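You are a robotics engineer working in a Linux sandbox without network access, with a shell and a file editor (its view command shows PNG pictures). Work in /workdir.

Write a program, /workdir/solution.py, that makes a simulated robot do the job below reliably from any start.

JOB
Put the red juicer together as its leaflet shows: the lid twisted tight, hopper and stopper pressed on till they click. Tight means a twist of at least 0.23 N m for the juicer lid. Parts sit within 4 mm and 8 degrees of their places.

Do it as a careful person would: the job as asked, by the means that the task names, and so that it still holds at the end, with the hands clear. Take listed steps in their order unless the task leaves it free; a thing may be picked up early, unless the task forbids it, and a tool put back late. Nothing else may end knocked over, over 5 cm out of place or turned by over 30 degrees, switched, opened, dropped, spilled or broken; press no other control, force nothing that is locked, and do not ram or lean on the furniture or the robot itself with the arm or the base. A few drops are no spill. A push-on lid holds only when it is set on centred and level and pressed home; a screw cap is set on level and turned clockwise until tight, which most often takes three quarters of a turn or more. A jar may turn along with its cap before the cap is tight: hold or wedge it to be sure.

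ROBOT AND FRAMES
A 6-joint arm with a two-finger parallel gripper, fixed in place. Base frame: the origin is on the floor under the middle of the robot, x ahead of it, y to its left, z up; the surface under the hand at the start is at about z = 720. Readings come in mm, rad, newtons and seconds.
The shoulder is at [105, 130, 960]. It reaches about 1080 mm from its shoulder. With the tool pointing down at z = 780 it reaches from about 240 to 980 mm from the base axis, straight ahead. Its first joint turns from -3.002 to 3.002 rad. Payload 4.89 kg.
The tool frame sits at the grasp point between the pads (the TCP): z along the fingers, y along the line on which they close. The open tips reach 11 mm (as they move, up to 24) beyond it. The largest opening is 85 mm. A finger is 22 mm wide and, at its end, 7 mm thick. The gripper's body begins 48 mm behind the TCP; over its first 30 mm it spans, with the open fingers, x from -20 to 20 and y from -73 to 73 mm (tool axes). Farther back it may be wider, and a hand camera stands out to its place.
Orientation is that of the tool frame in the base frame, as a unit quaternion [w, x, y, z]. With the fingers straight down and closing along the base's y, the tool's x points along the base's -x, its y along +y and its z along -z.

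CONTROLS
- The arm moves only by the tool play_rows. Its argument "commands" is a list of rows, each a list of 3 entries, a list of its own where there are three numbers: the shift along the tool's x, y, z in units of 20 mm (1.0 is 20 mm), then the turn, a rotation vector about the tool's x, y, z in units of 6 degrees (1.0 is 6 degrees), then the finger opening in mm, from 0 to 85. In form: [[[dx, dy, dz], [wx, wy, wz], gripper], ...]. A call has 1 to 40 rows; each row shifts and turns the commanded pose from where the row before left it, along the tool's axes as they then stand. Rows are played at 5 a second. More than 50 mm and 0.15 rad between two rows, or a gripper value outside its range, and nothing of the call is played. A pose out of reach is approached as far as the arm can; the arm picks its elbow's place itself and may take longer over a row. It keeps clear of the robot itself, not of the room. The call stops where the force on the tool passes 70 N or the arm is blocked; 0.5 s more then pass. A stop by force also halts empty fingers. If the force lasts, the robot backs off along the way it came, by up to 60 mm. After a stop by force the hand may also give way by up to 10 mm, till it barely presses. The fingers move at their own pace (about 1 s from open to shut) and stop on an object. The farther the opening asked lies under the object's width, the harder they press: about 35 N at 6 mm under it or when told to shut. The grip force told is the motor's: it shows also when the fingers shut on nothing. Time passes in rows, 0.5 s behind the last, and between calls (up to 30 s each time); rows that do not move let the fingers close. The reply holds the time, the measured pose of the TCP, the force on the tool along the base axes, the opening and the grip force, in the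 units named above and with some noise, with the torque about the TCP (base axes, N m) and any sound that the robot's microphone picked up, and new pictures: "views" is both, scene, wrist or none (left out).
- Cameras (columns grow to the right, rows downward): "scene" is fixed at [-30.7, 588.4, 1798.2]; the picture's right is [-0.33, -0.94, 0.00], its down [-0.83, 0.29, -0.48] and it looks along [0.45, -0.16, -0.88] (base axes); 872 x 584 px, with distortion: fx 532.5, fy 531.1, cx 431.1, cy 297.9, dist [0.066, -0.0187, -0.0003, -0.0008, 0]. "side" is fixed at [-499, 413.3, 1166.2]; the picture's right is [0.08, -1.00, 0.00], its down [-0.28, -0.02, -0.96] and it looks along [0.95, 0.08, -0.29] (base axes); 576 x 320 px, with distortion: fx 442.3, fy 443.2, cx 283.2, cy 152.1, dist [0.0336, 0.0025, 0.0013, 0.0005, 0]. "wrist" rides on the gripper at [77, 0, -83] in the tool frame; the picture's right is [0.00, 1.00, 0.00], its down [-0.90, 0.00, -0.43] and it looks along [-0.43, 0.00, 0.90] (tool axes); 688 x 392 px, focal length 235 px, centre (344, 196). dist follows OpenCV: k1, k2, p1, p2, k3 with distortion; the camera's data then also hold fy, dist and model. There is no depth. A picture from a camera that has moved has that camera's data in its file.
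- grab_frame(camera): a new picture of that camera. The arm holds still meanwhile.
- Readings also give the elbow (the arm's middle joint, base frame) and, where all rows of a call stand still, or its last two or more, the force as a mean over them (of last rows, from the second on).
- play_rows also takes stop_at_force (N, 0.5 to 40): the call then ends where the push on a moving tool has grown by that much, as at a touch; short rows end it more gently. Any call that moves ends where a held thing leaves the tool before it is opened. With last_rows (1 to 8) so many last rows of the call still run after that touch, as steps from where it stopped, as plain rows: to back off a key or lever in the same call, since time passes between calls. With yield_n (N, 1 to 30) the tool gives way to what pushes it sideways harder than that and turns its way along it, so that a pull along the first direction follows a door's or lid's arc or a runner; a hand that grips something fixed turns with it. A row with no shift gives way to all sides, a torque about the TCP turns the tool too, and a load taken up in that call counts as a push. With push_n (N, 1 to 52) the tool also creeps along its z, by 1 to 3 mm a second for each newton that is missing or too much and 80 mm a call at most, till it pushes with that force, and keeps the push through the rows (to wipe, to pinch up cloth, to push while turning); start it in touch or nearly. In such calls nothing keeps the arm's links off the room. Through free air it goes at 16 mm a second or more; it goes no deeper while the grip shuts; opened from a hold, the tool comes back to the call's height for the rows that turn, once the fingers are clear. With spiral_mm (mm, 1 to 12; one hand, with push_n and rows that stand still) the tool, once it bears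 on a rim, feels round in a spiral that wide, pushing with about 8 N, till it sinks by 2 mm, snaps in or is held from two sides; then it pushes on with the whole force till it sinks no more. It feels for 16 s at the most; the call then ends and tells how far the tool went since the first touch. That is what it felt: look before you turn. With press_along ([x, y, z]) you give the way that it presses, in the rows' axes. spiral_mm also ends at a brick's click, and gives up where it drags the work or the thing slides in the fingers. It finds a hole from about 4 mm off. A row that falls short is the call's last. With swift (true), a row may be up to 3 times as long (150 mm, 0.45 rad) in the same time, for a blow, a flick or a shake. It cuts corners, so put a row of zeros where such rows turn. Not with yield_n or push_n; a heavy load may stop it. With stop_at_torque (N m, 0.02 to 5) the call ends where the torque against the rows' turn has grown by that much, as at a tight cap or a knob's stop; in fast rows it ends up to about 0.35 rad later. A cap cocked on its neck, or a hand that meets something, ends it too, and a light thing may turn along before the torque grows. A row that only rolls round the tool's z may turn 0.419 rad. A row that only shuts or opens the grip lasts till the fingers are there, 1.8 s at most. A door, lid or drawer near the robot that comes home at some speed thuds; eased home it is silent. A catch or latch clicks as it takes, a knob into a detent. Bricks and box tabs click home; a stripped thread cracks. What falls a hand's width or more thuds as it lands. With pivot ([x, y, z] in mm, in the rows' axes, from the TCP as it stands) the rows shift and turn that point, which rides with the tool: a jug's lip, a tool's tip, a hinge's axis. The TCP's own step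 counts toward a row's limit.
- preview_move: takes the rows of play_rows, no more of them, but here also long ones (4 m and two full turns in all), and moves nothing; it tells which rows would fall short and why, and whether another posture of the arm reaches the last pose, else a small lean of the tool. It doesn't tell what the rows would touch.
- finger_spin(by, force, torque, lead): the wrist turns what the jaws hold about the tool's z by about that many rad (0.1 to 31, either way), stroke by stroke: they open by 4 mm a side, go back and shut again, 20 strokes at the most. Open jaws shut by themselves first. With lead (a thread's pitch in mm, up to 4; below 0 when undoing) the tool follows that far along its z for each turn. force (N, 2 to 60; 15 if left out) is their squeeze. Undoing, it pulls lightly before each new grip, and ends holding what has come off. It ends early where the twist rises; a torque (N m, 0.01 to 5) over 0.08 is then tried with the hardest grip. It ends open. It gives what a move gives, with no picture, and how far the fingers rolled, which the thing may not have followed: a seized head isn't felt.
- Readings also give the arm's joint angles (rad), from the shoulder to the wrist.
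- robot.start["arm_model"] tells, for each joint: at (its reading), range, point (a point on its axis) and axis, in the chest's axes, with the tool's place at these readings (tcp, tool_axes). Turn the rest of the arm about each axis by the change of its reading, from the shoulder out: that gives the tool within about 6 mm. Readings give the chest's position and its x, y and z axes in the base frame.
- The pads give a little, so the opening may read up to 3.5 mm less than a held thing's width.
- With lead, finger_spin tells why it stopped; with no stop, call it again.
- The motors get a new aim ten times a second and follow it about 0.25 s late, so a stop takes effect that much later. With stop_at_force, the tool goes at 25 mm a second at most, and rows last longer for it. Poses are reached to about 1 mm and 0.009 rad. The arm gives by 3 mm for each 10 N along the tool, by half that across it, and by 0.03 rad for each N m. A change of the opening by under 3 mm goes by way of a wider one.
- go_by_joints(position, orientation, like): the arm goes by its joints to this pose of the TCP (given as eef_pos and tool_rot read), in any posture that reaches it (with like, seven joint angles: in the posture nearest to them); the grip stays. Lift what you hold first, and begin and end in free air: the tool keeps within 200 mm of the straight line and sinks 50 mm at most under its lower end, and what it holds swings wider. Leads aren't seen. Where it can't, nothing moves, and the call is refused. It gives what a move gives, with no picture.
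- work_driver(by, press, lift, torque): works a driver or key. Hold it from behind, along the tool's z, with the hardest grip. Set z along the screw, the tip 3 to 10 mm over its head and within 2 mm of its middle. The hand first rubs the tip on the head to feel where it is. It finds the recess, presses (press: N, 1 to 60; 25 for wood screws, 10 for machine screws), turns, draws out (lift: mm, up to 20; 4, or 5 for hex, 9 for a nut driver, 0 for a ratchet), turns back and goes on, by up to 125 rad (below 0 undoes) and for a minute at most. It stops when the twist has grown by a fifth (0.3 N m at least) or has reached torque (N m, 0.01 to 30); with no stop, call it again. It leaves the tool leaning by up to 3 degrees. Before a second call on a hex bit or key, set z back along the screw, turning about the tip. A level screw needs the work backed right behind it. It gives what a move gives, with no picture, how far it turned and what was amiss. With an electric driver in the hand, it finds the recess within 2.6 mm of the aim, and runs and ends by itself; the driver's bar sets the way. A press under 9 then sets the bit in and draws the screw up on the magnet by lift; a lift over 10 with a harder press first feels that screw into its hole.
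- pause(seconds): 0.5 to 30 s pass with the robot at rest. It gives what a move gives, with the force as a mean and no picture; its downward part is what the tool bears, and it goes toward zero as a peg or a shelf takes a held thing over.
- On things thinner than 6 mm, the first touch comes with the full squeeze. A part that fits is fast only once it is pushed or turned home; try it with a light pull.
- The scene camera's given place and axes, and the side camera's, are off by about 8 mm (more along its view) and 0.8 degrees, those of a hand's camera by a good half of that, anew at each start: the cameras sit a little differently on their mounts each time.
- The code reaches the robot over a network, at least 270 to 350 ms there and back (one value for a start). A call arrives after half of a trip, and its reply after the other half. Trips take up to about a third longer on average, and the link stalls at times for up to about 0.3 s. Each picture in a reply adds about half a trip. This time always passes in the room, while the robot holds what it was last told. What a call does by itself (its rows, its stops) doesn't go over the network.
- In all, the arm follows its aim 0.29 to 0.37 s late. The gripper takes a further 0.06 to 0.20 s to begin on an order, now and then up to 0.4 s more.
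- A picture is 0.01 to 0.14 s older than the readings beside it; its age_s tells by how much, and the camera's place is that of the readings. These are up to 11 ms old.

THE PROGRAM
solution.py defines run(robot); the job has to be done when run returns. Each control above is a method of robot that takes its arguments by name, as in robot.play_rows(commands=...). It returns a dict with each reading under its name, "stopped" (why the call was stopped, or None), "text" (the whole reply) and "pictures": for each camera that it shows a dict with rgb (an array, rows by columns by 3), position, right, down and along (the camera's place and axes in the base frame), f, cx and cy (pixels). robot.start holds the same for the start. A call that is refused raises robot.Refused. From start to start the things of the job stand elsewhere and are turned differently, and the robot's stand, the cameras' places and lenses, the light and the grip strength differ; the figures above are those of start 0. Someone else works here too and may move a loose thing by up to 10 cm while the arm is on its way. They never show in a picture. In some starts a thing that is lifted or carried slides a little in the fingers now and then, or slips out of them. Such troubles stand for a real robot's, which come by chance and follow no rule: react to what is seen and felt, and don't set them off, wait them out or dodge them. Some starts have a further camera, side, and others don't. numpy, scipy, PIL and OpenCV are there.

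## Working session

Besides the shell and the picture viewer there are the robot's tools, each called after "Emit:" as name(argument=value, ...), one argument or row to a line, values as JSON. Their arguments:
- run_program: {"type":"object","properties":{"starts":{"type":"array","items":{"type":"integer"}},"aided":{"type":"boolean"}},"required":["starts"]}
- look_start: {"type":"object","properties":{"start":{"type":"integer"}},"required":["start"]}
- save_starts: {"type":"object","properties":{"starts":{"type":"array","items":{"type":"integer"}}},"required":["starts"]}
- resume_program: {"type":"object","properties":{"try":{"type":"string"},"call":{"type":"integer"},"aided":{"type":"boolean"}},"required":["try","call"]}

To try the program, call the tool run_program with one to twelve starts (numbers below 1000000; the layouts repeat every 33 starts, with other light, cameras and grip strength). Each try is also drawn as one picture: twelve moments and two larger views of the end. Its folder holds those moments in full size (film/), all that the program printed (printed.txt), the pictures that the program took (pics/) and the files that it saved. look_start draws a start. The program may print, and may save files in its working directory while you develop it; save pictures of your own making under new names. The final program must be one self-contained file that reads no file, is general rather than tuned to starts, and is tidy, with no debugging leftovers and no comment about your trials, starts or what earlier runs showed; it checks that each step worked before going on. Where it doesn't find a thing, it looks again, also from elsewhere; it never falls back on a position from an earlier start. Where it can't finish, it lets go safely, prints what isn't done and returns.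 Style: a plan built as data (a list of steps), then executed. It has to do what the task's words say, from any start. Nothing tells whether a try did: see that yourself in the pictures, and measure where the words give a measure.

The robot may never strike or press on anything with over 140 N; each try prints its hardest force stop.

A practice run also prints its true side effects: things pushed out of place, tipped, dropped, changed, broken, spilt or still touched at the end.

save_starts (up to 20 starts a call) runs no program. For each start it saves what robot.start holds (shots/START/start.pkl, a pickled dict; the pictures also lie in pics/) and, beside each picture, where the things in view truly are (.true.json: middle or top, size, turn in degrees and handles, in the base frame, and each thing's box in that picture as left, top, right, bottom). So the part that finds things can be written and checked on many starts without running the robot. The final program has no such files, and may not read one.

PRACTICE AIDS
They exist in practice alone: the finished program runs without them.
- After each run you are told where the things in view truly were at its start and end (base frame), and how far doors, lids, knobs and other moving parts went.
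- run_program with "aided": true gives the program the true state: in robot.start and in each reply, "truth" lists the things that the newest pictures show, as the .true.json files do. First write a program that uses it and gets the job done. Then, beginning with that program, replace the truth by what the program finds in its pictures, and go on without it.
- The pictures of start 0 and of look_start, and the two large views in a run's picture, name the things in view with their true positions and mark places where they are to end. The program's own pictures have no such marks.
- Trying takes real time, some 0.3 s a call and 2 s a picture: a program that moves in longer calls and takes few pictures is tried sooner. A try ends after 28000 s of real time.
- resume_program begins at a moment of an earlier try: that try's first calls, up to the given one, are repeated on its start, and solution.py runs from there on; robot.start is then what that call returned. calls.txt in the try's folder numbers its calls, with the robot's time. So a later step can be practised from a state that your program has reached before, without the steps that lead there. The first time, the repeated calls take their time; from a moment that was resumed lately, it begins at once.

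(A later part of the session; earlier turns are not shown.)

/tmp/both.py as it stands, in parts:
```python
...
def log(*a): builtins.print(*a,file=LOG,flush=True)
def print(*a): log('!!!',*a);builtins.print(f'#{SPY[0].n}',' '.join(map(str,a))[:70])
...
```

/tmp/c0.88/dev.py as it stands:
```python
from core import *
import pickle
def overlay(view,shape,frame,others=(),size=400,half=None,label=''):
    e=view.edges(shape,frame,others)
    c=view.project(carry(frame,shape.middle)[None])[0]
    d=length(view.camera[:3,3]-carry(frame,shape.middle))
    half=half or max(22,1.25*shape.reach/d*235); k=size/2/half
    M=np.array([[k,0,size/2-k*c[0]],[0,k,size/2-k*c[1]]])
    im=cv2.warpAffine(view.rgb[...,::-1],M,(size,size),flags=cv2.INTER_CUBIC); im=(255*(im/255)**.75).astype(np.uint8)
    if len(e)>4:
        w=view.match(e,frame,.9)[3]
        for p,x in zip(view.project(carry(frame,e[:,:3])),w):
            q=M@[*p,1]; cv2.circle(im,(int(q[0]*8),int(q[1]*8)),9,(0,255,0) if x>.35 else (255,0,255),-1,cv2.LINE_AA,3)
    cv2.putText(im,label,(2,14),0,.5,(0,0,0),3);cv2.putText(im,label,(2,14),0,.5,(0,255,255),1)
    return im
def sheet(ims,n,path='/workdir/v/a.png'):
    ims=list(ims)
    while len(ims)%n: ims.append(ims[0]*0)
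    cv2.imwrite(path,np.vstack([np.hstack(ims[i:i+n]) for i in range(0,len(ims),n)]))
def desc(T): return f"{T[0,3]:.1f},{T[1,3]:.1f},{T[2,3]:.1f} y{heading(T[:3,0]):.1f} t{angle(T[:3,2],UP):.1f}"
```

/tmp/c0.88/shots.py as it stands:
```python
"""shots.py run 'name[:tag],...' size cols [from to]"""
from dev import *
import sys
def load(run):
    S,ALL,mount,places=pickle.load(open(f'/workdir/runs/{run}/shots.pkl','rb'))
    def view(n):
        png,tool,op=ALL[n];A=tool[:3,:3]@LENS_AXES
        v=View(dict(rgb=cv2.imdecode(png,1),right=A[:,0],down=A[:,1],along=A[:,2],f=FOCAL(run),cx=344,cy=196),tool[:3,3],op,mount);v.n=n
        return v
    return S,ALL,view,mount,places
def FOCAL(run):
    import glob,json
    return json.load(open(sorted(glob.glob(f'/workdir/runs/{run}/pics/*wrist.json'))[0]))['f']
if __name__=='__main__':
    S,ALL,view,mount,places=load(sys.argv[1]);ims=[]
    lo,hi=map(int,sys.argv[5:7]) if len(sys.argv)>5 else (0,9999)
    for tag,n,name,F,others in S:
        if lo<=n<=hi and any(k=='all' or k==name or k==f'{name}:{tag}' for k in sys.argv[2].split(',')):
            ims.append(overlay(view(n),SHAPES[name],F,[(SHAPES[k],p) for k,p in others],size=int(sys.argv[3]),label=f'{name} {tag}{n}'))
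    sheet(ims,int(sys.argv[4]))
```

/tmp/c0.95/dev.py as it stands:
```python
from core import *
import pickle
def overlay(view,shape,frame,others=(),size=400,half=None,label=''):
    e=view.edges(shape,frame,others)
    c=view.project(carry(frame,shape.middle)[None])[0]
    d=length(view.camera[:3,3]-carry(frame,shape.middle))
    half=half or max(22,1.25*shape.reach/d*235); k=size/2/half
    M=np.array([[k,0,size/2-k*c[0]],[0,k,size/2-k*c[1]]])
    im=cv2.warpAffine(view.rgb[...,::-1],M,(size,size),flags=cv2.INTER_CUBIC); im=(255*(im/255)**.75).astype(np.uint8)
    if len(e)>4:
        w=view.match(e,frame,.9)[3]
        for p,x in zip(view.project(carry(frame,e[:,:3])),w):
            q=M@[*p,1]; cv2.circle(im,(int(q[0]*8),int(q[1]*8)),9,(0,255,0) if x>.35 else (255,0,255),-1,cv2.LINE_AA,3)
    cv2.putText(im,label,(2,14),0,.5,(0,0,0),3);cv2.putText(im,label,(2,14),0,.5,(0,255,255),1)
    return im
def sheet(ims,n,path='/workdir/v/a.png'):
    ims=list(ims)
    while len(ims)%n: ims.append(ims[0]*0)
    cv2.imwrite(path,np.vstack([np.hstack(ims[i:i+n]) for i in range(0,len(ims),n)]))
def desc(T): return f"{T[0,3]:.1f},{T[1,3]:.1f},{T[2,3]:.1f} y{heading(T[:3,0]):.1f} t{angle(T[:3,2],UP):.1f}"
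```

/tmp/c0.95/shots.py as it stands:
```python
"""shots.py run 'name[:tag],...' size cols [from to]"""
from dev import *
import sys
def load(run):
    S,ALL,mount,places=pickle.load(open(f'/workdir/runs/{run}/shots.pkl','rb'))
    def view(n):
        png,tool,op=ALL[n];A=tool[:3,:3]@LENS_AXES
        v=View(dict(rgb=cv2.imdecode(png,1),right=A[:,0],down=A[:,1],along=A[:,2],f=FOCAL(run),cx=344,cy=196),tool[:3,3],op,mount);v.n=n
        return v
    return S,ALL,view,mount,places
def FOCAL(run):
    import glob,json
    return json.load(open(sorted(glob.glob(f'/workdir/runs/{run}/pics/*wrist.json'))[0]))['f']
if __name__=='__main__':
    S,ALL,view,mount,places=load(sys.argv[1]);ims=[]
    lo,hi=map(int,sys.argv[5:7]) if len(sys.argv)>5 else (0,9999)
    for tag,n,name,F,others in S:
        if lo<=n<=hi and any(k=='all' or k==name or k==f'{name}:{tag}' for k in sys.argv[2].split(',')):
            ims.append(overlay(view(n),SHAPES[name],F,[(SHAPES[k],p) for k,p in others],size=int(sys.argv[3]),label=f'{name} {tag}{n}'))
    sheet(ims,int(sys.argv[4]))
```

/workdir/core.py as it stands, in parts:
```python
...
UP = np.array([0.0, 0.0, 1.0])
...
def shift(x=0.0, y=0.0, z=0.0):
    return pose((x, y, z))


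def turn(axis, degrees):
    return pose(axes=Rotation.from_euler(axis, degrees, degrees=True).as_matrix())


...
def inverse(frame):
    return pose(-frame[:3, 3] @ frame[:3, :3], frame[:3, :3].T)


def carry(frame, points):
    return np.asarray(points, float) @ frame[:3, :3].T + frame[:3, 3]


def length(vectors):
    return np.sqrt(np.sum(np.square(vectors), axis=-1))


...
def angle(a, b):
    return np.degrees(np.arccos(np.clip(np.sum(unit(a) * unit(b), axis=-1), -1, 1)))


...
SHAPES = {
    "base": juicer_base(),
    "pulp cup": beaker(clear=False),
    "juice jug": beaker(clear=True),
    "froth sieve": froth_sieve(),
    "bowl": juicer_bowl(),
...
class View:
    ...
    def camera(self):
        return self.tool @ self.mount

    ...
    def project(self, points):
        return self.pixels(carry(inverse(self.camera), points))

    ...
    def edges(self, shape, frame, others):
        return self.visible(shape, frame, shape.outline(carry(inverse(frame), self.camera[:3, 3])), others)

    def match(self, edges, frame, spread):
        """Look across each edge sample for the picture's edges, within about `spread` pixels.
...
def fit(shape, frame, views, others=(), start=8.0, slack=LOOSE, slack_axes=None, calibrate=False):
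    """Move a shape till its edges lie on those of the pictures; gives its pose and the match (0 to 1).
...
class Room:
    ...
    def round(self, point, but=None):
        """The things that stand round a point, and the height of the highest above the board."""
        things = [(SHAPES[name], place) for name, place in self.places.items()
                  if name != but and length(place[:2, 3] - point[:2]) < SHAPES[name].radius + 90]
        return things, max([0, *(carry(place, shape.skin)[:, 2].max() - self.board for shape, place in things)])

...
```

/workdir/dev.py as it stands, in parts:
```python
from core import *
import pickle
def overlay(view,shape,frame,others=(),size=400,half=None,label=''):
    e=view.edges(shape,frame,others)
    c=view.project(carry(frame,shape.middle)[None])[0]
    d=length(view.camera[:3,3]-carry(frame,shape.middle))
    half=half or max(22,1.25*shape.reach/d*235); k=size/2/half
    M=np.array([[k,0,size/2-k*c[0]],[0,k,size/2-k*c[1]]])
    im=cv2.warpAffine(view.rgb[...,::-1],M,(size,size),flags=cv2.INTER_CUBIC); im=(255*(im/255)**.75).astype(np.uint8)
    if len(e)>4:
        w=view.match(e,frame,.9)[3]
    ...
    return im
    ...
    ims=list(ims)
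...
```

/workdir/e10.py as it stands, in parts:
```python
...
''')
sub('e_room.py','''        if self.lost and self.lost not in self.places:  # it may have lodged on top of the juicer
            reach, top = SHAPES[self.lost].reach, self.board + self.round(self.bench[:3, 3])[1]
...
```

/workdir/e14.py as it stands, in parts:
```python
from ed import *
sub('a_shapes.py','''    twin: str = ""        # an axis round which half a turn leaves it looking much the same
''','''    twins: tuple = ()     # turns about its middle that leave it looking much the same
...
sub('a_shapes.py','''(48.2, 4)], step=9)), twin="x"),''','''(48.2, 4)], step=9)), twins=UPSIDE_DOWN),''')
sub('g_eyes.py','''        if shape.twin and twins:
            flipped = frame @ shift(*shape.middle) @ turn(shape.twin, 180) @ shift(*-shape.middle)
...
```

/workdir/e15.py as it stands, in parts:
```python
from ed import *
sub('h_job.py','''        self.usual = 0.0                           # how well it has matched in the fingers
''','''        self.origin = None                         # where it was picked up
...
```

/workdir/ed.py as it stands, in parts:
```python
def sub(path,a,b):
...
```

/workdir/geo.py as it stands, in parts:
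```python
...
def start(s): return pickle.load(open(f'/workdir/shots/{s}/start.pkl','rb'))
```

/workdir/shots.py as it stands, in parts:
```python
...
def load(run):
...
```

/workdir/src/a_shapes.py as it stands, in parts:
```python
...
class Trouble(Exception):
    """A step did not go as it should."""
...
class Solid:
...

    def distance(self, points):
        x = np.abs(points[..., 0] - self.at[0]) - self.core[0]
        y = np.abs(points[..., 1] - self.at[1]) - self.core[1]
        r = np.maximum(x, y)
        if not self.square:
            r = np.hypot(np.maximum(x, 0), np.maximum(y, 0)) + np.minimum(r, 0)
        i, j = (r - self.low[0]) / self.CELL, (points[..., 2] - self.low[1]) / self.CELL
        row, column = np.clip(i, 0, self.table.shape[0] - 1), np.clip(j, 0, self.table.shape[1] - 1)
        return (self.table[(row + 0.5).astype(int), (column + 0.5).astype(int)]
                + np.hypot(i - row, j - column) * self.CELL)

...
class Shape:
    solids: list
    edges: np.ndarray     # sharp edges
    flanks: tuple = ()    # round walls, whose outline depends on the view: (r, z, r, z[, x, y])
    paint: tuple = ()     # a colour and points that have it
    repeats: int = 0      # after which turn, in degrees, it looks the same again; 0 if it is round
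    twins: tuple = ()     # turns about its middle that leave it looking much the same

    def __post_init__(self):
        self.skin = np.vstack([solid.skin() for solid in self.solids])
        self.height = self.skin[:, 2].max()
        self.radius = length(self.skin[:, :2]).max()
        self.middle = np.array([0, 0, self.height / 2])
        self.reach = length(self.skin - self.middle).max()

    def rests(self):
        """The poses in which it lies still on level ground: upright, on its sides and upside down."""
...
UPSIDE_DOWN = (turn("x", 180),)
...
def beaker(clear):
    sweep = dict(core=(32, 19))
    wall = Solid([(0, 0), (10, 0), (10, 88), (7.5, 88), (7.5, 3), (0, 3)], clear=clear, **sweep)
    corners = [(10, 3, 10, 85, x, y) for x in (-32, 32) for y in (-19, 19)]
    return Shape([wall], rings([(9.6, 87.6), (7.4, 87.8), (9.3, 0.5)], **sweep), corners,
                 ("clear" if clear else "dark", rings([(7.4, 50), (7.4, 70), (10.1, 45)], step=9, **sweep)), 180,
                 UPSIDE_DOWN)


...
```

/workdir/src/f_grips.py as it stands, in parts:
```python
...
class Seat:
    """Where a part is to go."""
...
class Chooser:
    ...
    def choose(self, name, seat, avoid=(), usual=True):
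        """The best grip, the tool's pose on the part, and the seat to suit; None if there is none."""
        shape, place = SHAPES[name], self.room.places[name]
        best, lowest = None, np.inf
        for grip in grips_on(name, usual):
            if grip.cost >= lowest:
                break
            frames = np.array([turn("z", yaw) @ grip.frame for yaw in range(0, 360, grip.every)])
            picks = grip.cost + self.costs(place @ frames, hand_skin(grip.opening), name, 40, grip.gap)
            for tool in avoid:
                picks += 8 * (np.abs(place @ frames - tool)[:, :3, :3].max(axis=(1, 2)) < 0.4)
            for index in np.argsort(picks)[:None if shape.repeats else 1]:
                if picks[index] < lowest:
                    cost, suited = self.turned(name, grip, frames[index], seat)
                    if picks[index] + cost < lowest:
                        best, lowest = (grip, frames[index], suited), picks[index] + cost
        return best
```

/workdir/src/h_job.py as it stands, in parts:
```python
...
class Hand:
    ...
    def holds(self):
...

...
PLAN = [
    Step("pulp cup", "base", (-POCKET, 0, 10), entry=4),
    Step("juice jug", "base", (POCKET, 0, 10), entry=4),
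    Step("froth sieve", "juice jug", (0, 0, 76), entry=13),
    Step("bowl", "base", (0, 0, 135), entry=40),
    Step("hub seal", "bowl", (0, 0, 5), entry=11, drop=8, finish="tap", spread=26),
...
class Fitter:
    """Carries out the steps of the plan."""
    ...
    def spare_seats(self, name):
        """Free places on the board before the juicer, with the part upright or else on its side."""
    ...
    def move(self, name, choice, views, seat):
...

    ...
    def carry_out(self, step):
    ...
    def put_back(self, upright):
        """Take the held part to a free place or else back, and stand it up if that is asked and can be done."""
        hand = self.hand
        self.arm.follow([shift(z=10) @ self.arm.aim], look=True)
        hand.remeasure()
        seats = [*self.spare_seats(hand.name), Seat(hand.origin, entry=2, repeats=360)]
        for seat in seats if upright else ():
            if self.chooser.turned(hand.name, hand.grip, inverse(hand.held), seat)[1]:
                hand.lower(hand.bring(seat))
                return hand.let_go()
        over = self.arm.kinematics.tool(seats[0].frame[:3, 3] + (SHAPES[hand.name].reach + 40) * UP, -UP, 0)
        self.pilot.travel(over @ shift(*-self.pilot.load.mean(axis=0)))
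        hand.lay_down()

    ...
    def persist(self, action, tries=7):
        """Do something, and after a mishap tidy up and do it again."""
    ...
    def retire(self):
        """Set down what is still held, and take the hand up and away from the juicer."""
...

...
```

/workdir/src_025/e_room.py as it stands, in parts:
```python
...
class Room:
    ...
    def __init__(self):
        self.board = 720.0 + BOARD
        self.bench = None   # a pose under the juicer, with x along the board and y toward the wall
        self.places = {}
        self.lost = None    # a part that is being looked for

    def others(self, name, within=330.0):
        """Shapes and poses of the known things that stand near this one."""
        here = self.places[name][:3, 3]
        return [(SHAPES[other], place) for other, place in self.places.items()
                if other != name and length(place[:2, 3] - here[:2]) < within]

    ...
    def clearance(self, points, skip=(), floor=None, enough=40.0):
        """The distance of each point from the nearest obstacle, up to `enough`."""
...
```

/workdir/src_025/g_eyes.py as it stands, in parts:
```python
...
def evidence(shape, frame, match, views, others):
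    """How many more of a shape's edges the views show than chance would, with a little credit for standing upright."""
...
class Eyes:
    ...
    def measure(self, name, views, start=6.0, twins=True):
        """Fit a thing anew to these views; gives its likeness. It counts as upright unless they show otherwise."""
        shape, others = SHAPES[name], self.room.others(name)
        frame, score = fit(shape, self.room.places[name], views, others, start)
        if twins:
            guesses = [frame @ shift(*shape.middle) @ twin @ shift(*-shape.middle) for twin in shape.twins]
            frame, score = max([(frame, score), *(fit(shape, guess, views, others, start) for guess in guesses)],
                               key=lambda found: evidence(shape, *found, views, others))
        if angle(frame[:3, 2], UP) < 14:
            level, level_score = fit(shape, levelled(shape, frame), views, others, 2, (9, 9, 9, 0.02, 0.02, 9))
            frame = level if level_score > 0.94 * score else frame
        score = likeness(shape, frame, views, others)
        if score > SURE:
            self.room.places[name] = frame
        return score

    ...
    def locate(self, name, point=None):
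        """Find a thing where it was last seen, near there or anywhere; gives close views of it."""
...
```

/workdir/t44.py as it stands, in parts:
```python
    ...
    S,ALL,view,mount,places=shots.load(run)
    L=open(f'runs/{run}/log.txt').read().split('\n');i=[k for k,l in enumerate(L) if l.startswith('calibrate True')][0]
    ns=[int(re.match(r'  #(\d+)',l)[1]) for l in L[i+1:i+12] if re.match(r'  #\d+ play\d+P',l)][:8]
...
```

View /workdir/v/a.png

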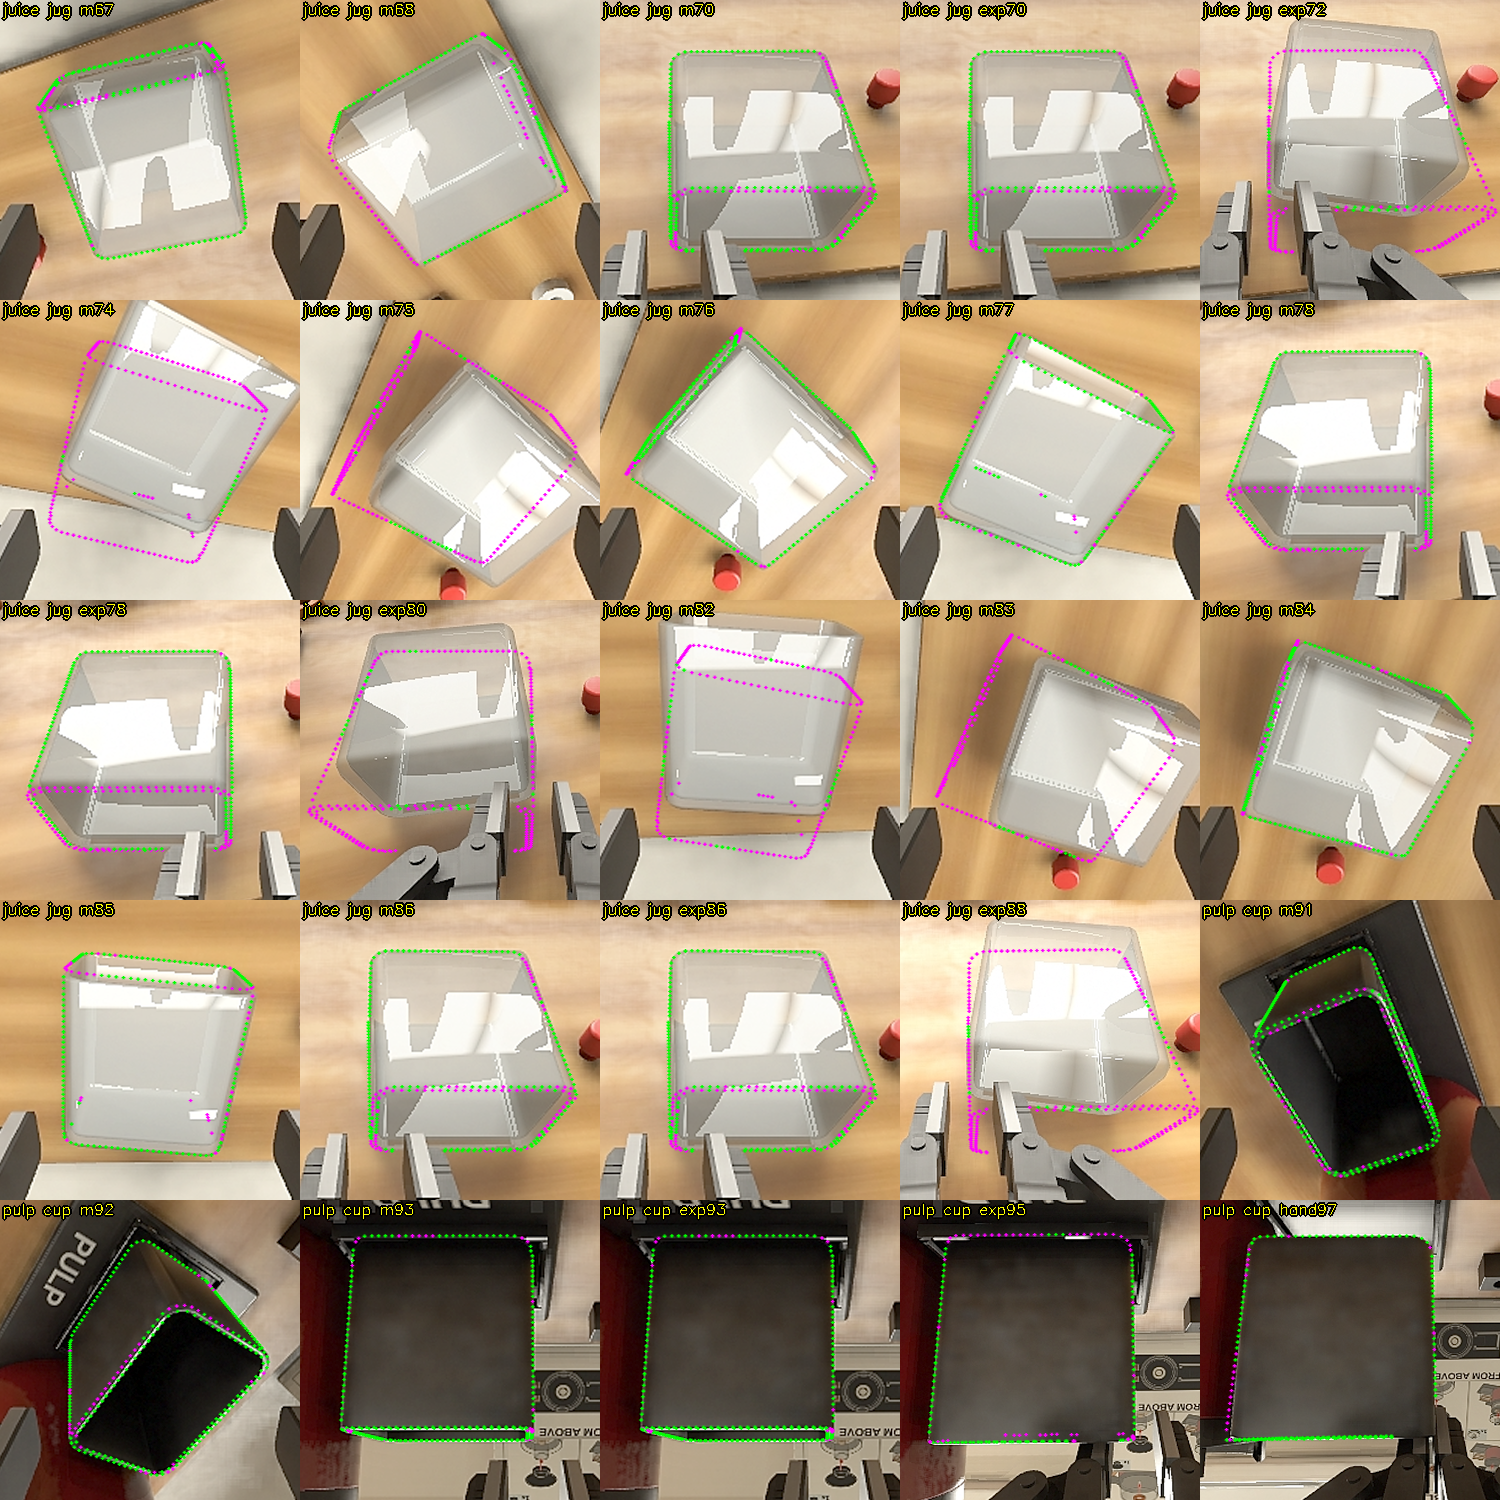

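```bash
cd /workdir && cat > t57.py <<'EOF'
from dev import *
from shots import load
import re,sys
D=[]
for run in sys.argv[1:]:
    S,ALL,view,mount,places=load(run)
    L=open(f'runs/{run}/log.txt').read().split('\n');laid=[];n=0
    for l in L:
        if m:=re.match(r'  #(\d+)',l): n=int(m[1])
        if m:=re.match(r'!!! laid (\w+ \w+)',l): laid.append((n,m[1]))
    seen=set();axis={}
    for tag,n,name,F,others in S:
        if name not in('pulp cup','juice jug'): continue
        if tag=='hand': axis[name]=F[:3,2];continue
        if tag!='m' or abs(F[2,2])>.3 or n in seen or name not in axis or abs(axis[name]@F[:3,2])<.7: continue
        seen.add(n);sh=SHAPES[name];v=view(n);oth=[(SHAPES[k],p) for k,p in others]
        flip=lambda F:F@shift(*sh.middle)@turn('x',180)@shift(*-sh.middle)
        ok=axis[name]@F[:3,2]>0
        T=F if ok else flip(F)
        r=[]
        for G in (T,flip(T)):
            f,s=fit(sh,G,[v],oth,3,(2,2,2,2,2,2));r.append((s,len(v.edges(sh,f,oth))))
        if max(r)[0]<.42: continue
        eye=carry(inverse(T),v.camera[:3,3])
        D.append((name,round(angle(eye-sh.middle,UP)),round(eye[2]),run[-3:],n,bool(ok),[round(x[0],2) for x in r],[x[1] for x in r]))
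for d in sorted(D): print(*d[:6],'true/wrong',*map(float,d[6]),d[7],'<<<' if d[6][0]<=d[6][1] else '')
EOF
python3 t57.py 028_start161 028_start163 028_start165
```

```text
juice jug 19 243 163 62 True true/wrong 0.55 0.62 [232, 165] <<<
juice jug 66 122 165 77 False true/wrong 0.67 0.61 [268, 202] 
juice jug 67 119 165 85 False true/wrong 0.56 0.57 [257, 183] <<<
juice jug 77 87 163 101 True true/wrong 0.65 0.6 [269, 199] 
juice jug 77 88 161 107 True true/wrong 0.59 0.57 [269, 199] 
juice jug 77 88 161 113 True true/wrong 0.58 0.57 [269, 198] 
juice jug 77 88 163 61 True true/wrong 0.74 0.69 [269, 198] 
juice jug 77 88 165 115 True true/wrong 0.72 0.68 [269, 196] 
juice jug 79 79 165 116 True true/wrong 0.65 0.6 [196, 166] 
juice jug 79 80 161 101 True true/wrong 0.57 0.58 [214, 162] <<<
juice jug 87 51 161 102 True true/wrong 0.54 0.55 [169, 154] <<<
juice jug 87 51 161 108 True true/wrong 0.49 0.54 [178, 175] <<<
juice jug 87 51 161 114 True true/wrong 0.5 0.54 [176, 162] <<<
juice jug 87 55 165 128 False true/wrong 0.63 0.6 [197, 187] 
juice jug 95 26 165 68 False true/wrong 0.63 0.56 [184, 190] 
juice jug 101 5 165 84 False true/wrong 0.6 0.59 [160, 223] 
juice jug 107 -11 165 76 False true/wrong 0.63 0.63 [201, 269] <<<
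juice jug 109 -21 161 106 True true/wrong 0.42 0.47 [197, 257] <<<
juice jug 109 -21 161 112 True true/wrong 0.42 0.47 [195, 257] <<<
juice jug 112 -30 161 100 True true/wrong 0.55 0.51 [190, 257] 
juice jug 113 -33 163 100 True true/wrong 0.55 0.55 [188, 256] <<<
juice jug 114 -37 165 114 True true/wrong 0.59 0.56 [187, 256] 
juice jug 114 -33 163 60 True true/wrong 0.55 0.58 [187, 256] <<<
juice jug 115 -19 163 102 True true/wrong 0.59 0.59 [194, 256] <<<
juice jug 116 -42 165 127 False true/wrong 0.6 0.51 [184, 257] 
juice jug 117 -46 165 67 False true/wrong 0.59 0.56 [196, 256] 
juice jug 130 -82 165 70 False true/wrong 0.65 0.59 [184, 252] 
juice jug 130 -82 165 78 False true/wrong 0.66 0.56 [187, 245] 
juice jug 130 -82 165 86 False true/wrong 0.63 0.56 [185, 253] 
juice jug 139 -87 165 129 False true/wrong 0.6 0.57 [178, 255] 
pulp cup 23 193 161 68 True true/wrong 0.66 0.74 [253, 174] <<<
pulp cup 24 191 161 80 True true/wrong 0.65 0.74 [253, 174] <<<
pulp cup 27 200 165 170 True true/wrong 0.66 0.76 [255, 175] <<<
pulp cup 27 200 165 182 True true/wrong 0.66 0.74 [255, 175] <<<
pulp cup 65 127 165 174 True true/wrong 0.67 0.67 [256, 188] <<<
pulp cup 66 123 161 72 True true/wrong 0.67 0.63 [256, 191] 
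pulp cup 66 124 163 29 True true/wrong 0.62 0.61 [257, 192] 
pulp cup 69 111 165 36 True true/wrong 0.66 0.63 [256, 195] 
pulp cup 70 106 163 32 True true/wrong 0.68 0.63 [268, 202] 
pulp cup 71 104 165 38 True true/wrong 0.75 0.69 [257, 190] 
pulp cup 72 97 161 33 True true/wrong 0.67 0.65 [268, 201] 
pulp cup 77 88 165 169 True true/wrong 0.68 0.64 [269, 201] 
pulp cup 77 88 165 181 True true/wrong 0.67 0.63 [269, 197] 
pulp cup 77 89 161 32 True true/wrong 0.68 0.63 [269, 198] 
pulp cup 77 89 161 67 True true/wrong 0.69 0.66 [269, 200] 
pulp cup 77 89 161 79 True true/wrong 0.69 0.65 [269, 201] 
pulp cup 85 60 165 176 True true/wrong 0.68 0.73 [185, 132] <<<
pulp cup 87 51 161 74 True true/wrong 0.63 0.56 [172, 155] 
pulp cup 88 49 161 73 True true/wrong 0.57 0.56 [196, 194] 
pulp cup 90 44 165 175 True true/wrong 0.61 0.6 [198, 194] 
pulp cup 94 29 161 119 False true/wrong 0.57 0.58 [187, 195] <<<
pulp cup 94 29 165 30 False true/wrong 0.72 0.7 [185, 197] 
pulp cup 97 19 163 30 True true/wrong 0.56 0.55 [172, 200] 
pulp cup 108 -18 165 37 True true/wrong 0.64 0.66 [195, 265] <<<
pulp cup 109 -18 165 32 False true/wrong 0.68 0.66 [193, 257] 
pulp cup 112 -30 161 120 False true/wrong 0.62 0.59 [198, 268] 
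pulp cup 114 -37 161 78 True true/wrong 0.62 0.58 [187, 256] 
pulp cup 114 -36 161 31 True true/wrong 0.62 0.62 [196, 256] <<<
pulp cup 114 -35 161 66 True true/wrong 0.64 0.61 [184, 256] 
pulp cup 115 -39 165 168 True true/wrong 0.6 0.63 [189, 256] <<<
pulp cup 115 -39 165 180 True true/wrong 0.6 0.62 [192, 256] <<<
pulp cup 115 -37 165 29 False true/wrong 0.62 0.61 [188, 256] 
```

```bash
cd /workdir && cat > t58.py <<'EOF'
from dev import *
from shots import load
ims=[]
for run,ns in (('028_start161',[68,72,78,31,119,106,107]),('028_start163',[62,61,60,29]),('028_start165',[170,168,32,38,70,129,77,127,115])):
    S,ALL,view,mount,places=load(run)
    for n in ns:
        tag,n,name,F,others=[s for s in S if s[1]==n and s[0]=='m'][0]
        v=view(n);sh=SHAPES[name];c=v.project(carry(F,sh.middle)[None])[0];d=length(v.camera[:3,3]-carry(F,sh.middle))
        k=160/(1.15*sh.reach/d*235);M=np.array([[k,0,160-k*c[0]],[0,k,160-k*c[1]]])
        im=cv2.warpAffine(v.rgb[...,::-1],M,(320,320),flags=cv2.INTER_CUBIC);im=(255*(im/255)**.75).astype(np.uint8)
        cv2.putText(im,f'{run[-3:]} {n}',(2,14),0,.5,(0,0,255),1);ims.append(im)
sheet(ims,5)
EOF
python3 t58.py
```

```text
(no output)
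```

View /workdir/v/a.png

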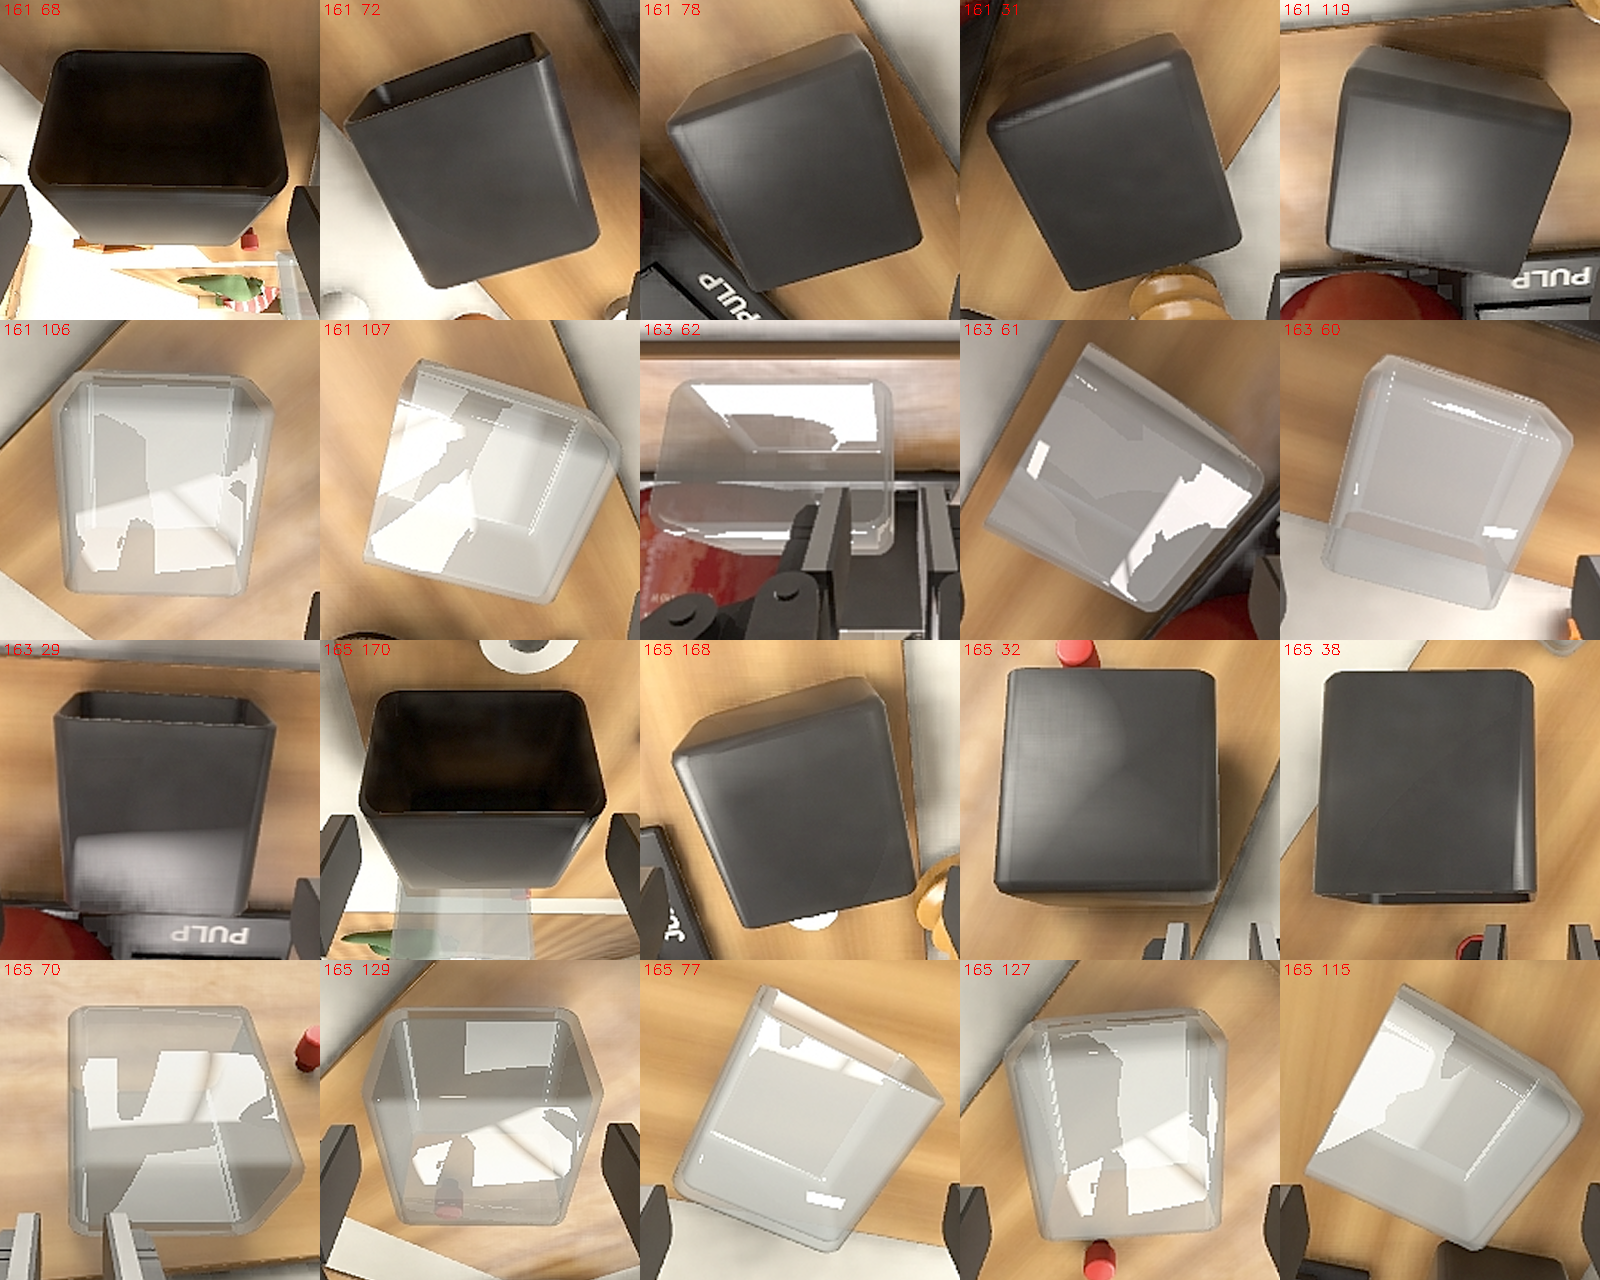

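```bash
cd /workdir && cat > /tmp/e3.py <<'EOF'
from ed import sub,between
sub('a_shapes.py','''    twins: tuple = ()     # turns about its middle that leave it looking much the same
''','''    twins: tuple = ()     # turns about its middle that leave it looking much the same
    beaker: bool = False
''')
sub('a_shapes.py','''    def distance(self, points):
        return np.min([solid''','''    def baffles(self, frame):
        """Whether it is a beaker on its side, whose open end pictures hardly tell from its foot."""
        return self.beaker and abs(frame[2, 2]) < 0.4

    def distance(self, points):
        return np.min([solid''')
sub('a_shapes.py',"                 UPSIDE_DOWN)\n","                 UPSIDE_DOWN, beaker=True)\n")
sub('e_room.py','''        self.lost = None    # a part that is being looked for
''','''        self.lost = None    # a part that is being looked for
        self.tried = {}     # for a lying beaker, the direction of the end that was taken for the open one in vain

    def doubt(self):
        """From now on, take the other end of a lying beaker for the open one."""
        self.tried = {name: place[:3, 2] for name, place in self.places.items() if SHAPES[name].baffles(place)}
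''')
sub('f_grips.py','''            for tool in avoid:
''','''            if shape.baffles(place) and grip.width > 10:  # only a pinch of the rim proves that an end is open
                picks += 40 if name in self.room.tried else np.inf
            for tool in avoid:
''')
sub('g_eyes.py','''            frame, score = max([(frame, score), *(fit(shape, guess, views, others, start) for guess in guesses)],
                               key=lambda found: evidence(shape, *found, views, others))
''','''            fits = [(frame, score), *(fit(shape, guess, views, others, start) for guess in guesses)]
            untried = [found for found in fits if found[0][:3, 2] @ self.room.tried.get(name, 0 * UP) < 0.6]
            frame, score = max(untried or fits, key=lambda found: evidence(shape, *found, views, others))
''')
sub('h_job.py','''        hand = self.hand
        if hand.holds():
            self.put_back(upright=first)
''','''        hand = self.hand
        self.room.doubt()
        if hand.holds():
            self.put_back(upright=first)
''')
EOF
PYTHONPATH=. python3 /tmp/e3.py && cat > ex_lie.py <<'EOF'
def _body(robot):
    f=Fitter(robot);f.persist(f.eyes.find_base,2);f.persist(f.take_stock,2)
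    rng=np.random.default_rng(int(abs(robot.start['eef_pos'][0])*10))
    for k in range(6):
        st=PLAN[k%2];name=st.part;sh=SHAPES[name];ri=2 if k in(0,1,4) else 1;rest=sh.rests()[ri]
        def lay():
            views=f.eyes.locate(name);cands=[]
            for spot in [s.frame for s in f.spare_seats(name)][:3]:
                for yaw in rng.permutation(np.arange(0,360,20)):
                    F=shift(*spot[:2,3],f.room.board)@turn('z',yaw)@shift(*-carry(rest,sh.middle)[:2])@rest
                    if f.room.clearance(carry(F,sh.skin),skip=(name,),floor=-np.inf).min()<8: continue
                    c=f.chooser.choose(name,Seat(F,entry=2,repeats=360))
                    if c: f.move(name,c,views,c[2]);return F
            raise Trouble('harness: no way')
        try:
            F=f.persist(lay,3);f.room.tried={};f.hand.failed=[]
            print('laid',name,ri,'out',round(angle(F[:3,2],F[:3,3]*(1,1,0))))
            if rng.uniform()<.35: f.room.places[name]=f.room.places[name]@shift(*sh.middle)@turn('x',180)@shift(*-sh.middle)
            f.persist(lambda:f.carry_out(st));print('SEATED',name)
        except Trouble as t:
            print('FAIL',t)
    f.retire()
_run=_body
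EOF
cat dbg.py ex_lie.py > /tmp/both.py; python3 build.py /tmp/both.py
```

```text
(no output)
```

Emit:
run_program(
  starts=[161,163,165,168],
)

```text
start 161: the program ran to its end; ended at 696 s after 170 calls; force stops 0; side effects: none; picture: runs/029_start161/film.png
truly, at the start (base frame, mm): juice jug middle [718.0, 121.0, 772.0], turned -33.0 degrees; pulp cup middle [942.0, 211.0, 770.0], turned -51.0 degrees; froth sieve middle [499.0, 138.0, 731.0], turned 61.0 degrees; juicer bowl middle [364.0, 771.0, 762.0], turned -45.0 degrees; hub seal middle [416.0, 298.0, 725.0], turned 99.0 degrees; wiper frame middle [146.0, 751.0, 754.0], turned -93.0 degrees; strainer cone middle [716.0, 325.0, 765.0], turned 136.0 degrees; juicer auger middle [273.0, 452.0, 758.0], turned -107.0 degrees; food pusher middle [326.0, 304.0, 764.0], turned 134.0 degrees; juicer lid middle [265.0, 623.0, 770.0], turned -54.0 degrees; feed hopper middle [802.0, 483.0, 742.0], turned -118.0 degrees; drip stopper middle [605.0, 269.0, 739.0], turned -172.0 degrees; packing ring middle [511.0, 342.0, 733.0], turned 135.0 degrees
truly, at the end (base frame, mm): juice jug middle [616.0, 426.0, 782.0], turned -45.0 degrees; pulp cup middle [455.0, 589.0, 782.0], turned -45.0 degrees; froth sieve middle [499.0, 138.0, 731.0], turned 61.0 degrees; juicer bowl middle [364.0, 771.0, 762.0], turned -45.0 degrees; hub seal middle [416.0, 298.0, 725.0], turned 99.0 degrees; wiper frame middle [146.0, 751.0, 754.0], turned -93.0 degrees; strainer cone middle [716.0, 325.0, 765.0], turned 136.0 degrees; juicer auger middle [273.0, 452.0, 758.0], turned -107.0 degrees; food pusher middle [326.0, 304.0, 764.0], turned 134.0 degrees; juicer lid middle [265.0, 623.0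, 770.0], turned -54.0 degrees; feed hopper middle [802.0, 483.0, 742.0], turned -118.0 degrees; drip stopper middle [605.0, 269.0, 739.0], turned -172.0 degrees
#27 laid pulp cup 2 out 170
#41 SEATED pulp cup
#53 laid juice jug 2 out 91
#73 the juice jug does not sit in its place
#88 SEATED juice jug
#93 the pulp cup is no longer where it was
#99 the pulp cup is no longer where it was
#105 the pulp cup is no longer where it was
#106 FAIL the pulp cup is no longer where it was
#111 the juice jug is no longer where it was
#117 the juice jug is no longer where it was
#123 the juice jug is no longer where it was
#124 FAIL the juice jug is no longer where it was
#137 laid pulp cup 2 out 55
#151 SEATED pulp cup
#156 the juice jug is no longer where it was
#162 the juice jug is no longer where it was
#168 the juice jug is no longer where it was
#169 FAIL the juice jug is no longer where it was

start 163: the program ran to its end; ended at 705 s after 178 calls; force stops 0; side effects: none; picture: runs/029_start163/film.png
truly, at the start (base frame, mm): juice jug middle [823.0, -333.0, 772.0], turned -101.0 degrees; pulp cup middle [761.0, -516.0, 772.0], turned 140.0 degrees; froth sieve middle [564.0, -143.0, 736.0], turned -66.0 degrees; juicer bowl middle [853.0, 238.0, 762.0], turned -90.0 degrees; hub seal middle [550.0, -301.0, 725.0], turned -178.0 degrees; wiper frame middle [673.0, 381.0, 754.0], turned -156.0 degrees; strainer cone middle [955.0, -186.0, 762.0], turned -3.0 degrees; juicer auger middle [912.0, -48.0, 762.0], turned -85.0 degrees; food pusher middle [643.0, -287.0, 772.0], turned 173.0 degrees; juicer lid middle [616.0, 212.0, 770.0], turned 24.0 degrees; feed hopper middle [912.0, -563.0, 746.0], turned 70.0 degrees; drip stopper middle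 [647.0, -418.0, 739.0], turned 74.0 degrees; packing ring middle [653.0, -170.0, 733.0], turned 90.0 degrees; juicer base middle [788.0, -70.0, 815.0], turned -90.0 degrees; oak board middle [753.0, -60.0, 724.0], turned -90.0 degrees
truly, at the end (base frame, mm): juice jug middle [788.0, -185.0, 782.0], turned -90.0 degrees; pulp cup middle [789.0, 46.0, 782.0], turned 90.0 degrees; froth sieve middle [564.0, -143.0, 736.0], turned -66.0 degrees; juicer bowl middle [853.0, 238.0, 762.0], turned -90.0 degrees; hub seal middle [550.0, -301.0, 725.0], turned -178.0 degrees; wiper frame middle [673.0, 381.0, 754.0], turned -156.0 degrees; strainer cone middle [955.0, -186.0, 762.0], turned -3.0 degrees; juicer auger middle [912.0, -48.0, 762.0], turned -85.0 degrees; food pusher middle [643.0, -287.0, 772.0], turned 173.0 degrees; juicer lid middle [616.0, 212.0, 770.0], turned 24.0 degrees; feed hopper middle [912.0, -563.0, 746.0], turned 70.0 degrees; drip stopper middle [647.0, -418.0, 739.0], turned 74.0 degrees
#29 laid pulp cup 2 out 85
#31 aside pulp cup
#58 SEATED pulp cup
#71 laid juice jug 2 out 179
#88 SEATED juice jug
#101 laid pulp cup 1 out 143
#115 SEATED pulp cup
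#127 laid juice jug 1 out 103
#141 SEATED juice jug
#143 harness: no way
#146 harness: no way
#149 harness: no way
#150 FAIL harness: no way
#163 laid juice jug 1 out 122
#177 SEATED juice jug

start 165: the program ran to its end; ended at 774 s after 201 calls; force stops 0; side effects: none; picture: runs/029_start165/film.png
truly, at the start (base frame, mm): juice jug middle [598.0, 168.0, 772.0], turned 120.0 degrees; pulp cup middle [664.0, 32.0, 772.0], turned -67.0 degrees; froth sieve middle [409.0, 267.0, 738.0], turned 20.0 degrees; juicer bowl middle [400.0, 665.0, 762.0], turned -45.0 degrees; hub seal middle [762.0, 366.0, 733.0], turned 41.0 degrees; wiper frame middle [165.0, 616.0, 754.0], turned -132.0 degrees; strainer cone middle [877.0, 317.0, 762.0], turned 128.0 degrees; juicer auger middle [470.0, 181.0, 758.0], turned 127.0 degrees; food pusher middle [368.0, 359.0, 772.0], turned -3.0 degrees; juicer lid middle [293.0, 500.0, 770.0], turned 73.0 degrees; feed hopper middle [999.0, 165.0, 747.0], turned 130.0 degrees; drip stopper middle [780.0, 69.0, 739.0], turned 14.0 degrees; packing ring middle [547.0, 235.0, 733.0], turned 135.0 degrees
truly, at the end (base frame, mm): juice jug middle [653.0, 321.0, 782.0], turned 135.0 degrees; pulp cup middle [488.0, 483.0, 782.0], turned -45.0 degrees; froth sieve middle [409.0, 267.0, 738.0], turned 20.0 degrees; juicer bowl middle [399.0, 665.0, 762.0], turned -45.0 degrees; hub seal middle [762.0, 366.0, 733.0], turned 41.0 degrees; wiper frame middle [165.0, 616.0, 754.0], turned -132.0 degrees; strainer cone middle [877.0, 317.0, 762.0], turned 128.0 degrees; juicer auger middle [470.0, 181.0, 758.0], turned 127.0 degrees; food pusher middle [368.0, 358.0, 772.0], turned -3.0 degrees; juicer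 lid middle [293.0, 500.0, 770.0], turned 73.0 degrees; feed hopper middle [999.0, 165.0, 747.0], turned 130.0 degrees; drip stopper middle [780.0, 69.0, 739.0], turned 14.0 degrees
#28 laid pulp cup 2 out 148
#43 SEATED pulp cup
#55 laid juice jug 2 out 95
#69 SEATED juice jug
#74 the pulp cup is no longer where it was
#80 the pulp cup is no longer where it was
#86 the pulp cup is no longer where it was
#87 FAIL the pulp cup is no longer where it was
#100 laid juice jug 1 out 54
#105 the juice jug is no longer where it was
#124 SEATED juice jug
#136 laid pulp cup 2 out 112
#141 the pulp cup is no longer where it was
#163 SEATED pulp cup
#176 laid juice jug 1 out 54
#181 the juice jug is no longer where it was
#200 SEATED juice jug

start 168: the program ran to its end; ended at 776 s after 170 calls; force stops 0; side effects: none; picture: runs/029_start168/film.png
truly, at the start (base frame, mm): juice jug middle [689.0, 594.0, 768.0], turned -22.0 degrees; pulp cup middle [645.0, 168.0, 772.0], turned -116.0 degrees; froth sieve middle [501.0, 228.0, 736.0], turned -108.0 degrees; juicer bowl middle [329.0, 807.0, 762.0], turned -45.0 degrees; hub seal middle [424.0, 399.0, 733.0], turned -121.0 degrees; wiper frame middle [83.0, 824.0, 754.0], turned 41.0 degrees; strainer cone middle [738.0, 405.0, 765.0], turned -45.0 degrees; juicer auger middle [589.0, 665.0, 759.0], turned 63.0 degrees; food pusher middle [148.0, 478.0, 764.0], turned 132.0 degrees; juicer lid middle [251.0, 664.0, 770.0], turned 53.0 degrees; feed hopper middle [890.0, 316.0, 750.0], turned -69.0 degrees; drip stopper middle [600.0, 361.0, 739.0], turned 50.0 degrees
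truly, at the end (base frame, mm): juice jug middle [582.0, 462.0, 782.0], turned 135.0 degrees; pulp cup middle [419.0, 626.0, 782.0], turned -45.0 degrees; froth sieve middle [501.0, 228.0, 736.0], turned -108.0 degrees; juicer bowl middle [329.0, 807.0, 762.0], turned -45.0 degrees; hub seal middle [424.0, 399.0, 733.0], turned -121.0 degrees; wiper frame middle [83.0, 824.0, 754.0], turned 41.0 degrees; strainer cone middle [738.0, 405.0, 765.0], turned -45.0 degrees; juicer auger middle [589.0, 665.0, 759.0], turned 63.0 degrees; food pusher middle [148.0, 478.0, 764.0], turned 132.0 degrees; juicer lid middle [251.0, 664.0, 770.0], turned 53.0 degrees; feed hopper middle [890.0, 316.0, 750.0], turned -69.0 degrees; drip stopper middle [600.0, 361.0, 739.0], turned 50.0 degrees
#27 laid pulp cup 2 out 47
#32 the pulp cup is no longer where it was
#54 SEATED pulp cup
#56 harness: no way
#59 harness: no way
#62 harness: no way
#63 FAIL harness: no way
#76 laid pulp cup 1 out 26
#90 SEATED pulp cup
#104 laid juice jug 1 out 80
#109 the juice jug is no longer where it was
#130 SEATED juice jug
#132 harness: no way
#135 harness: no way
#138 harness: no way
#139 FAIL harness: no way
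#151 laid juice jug 1 out 165
#168 SEATED juice jug
```

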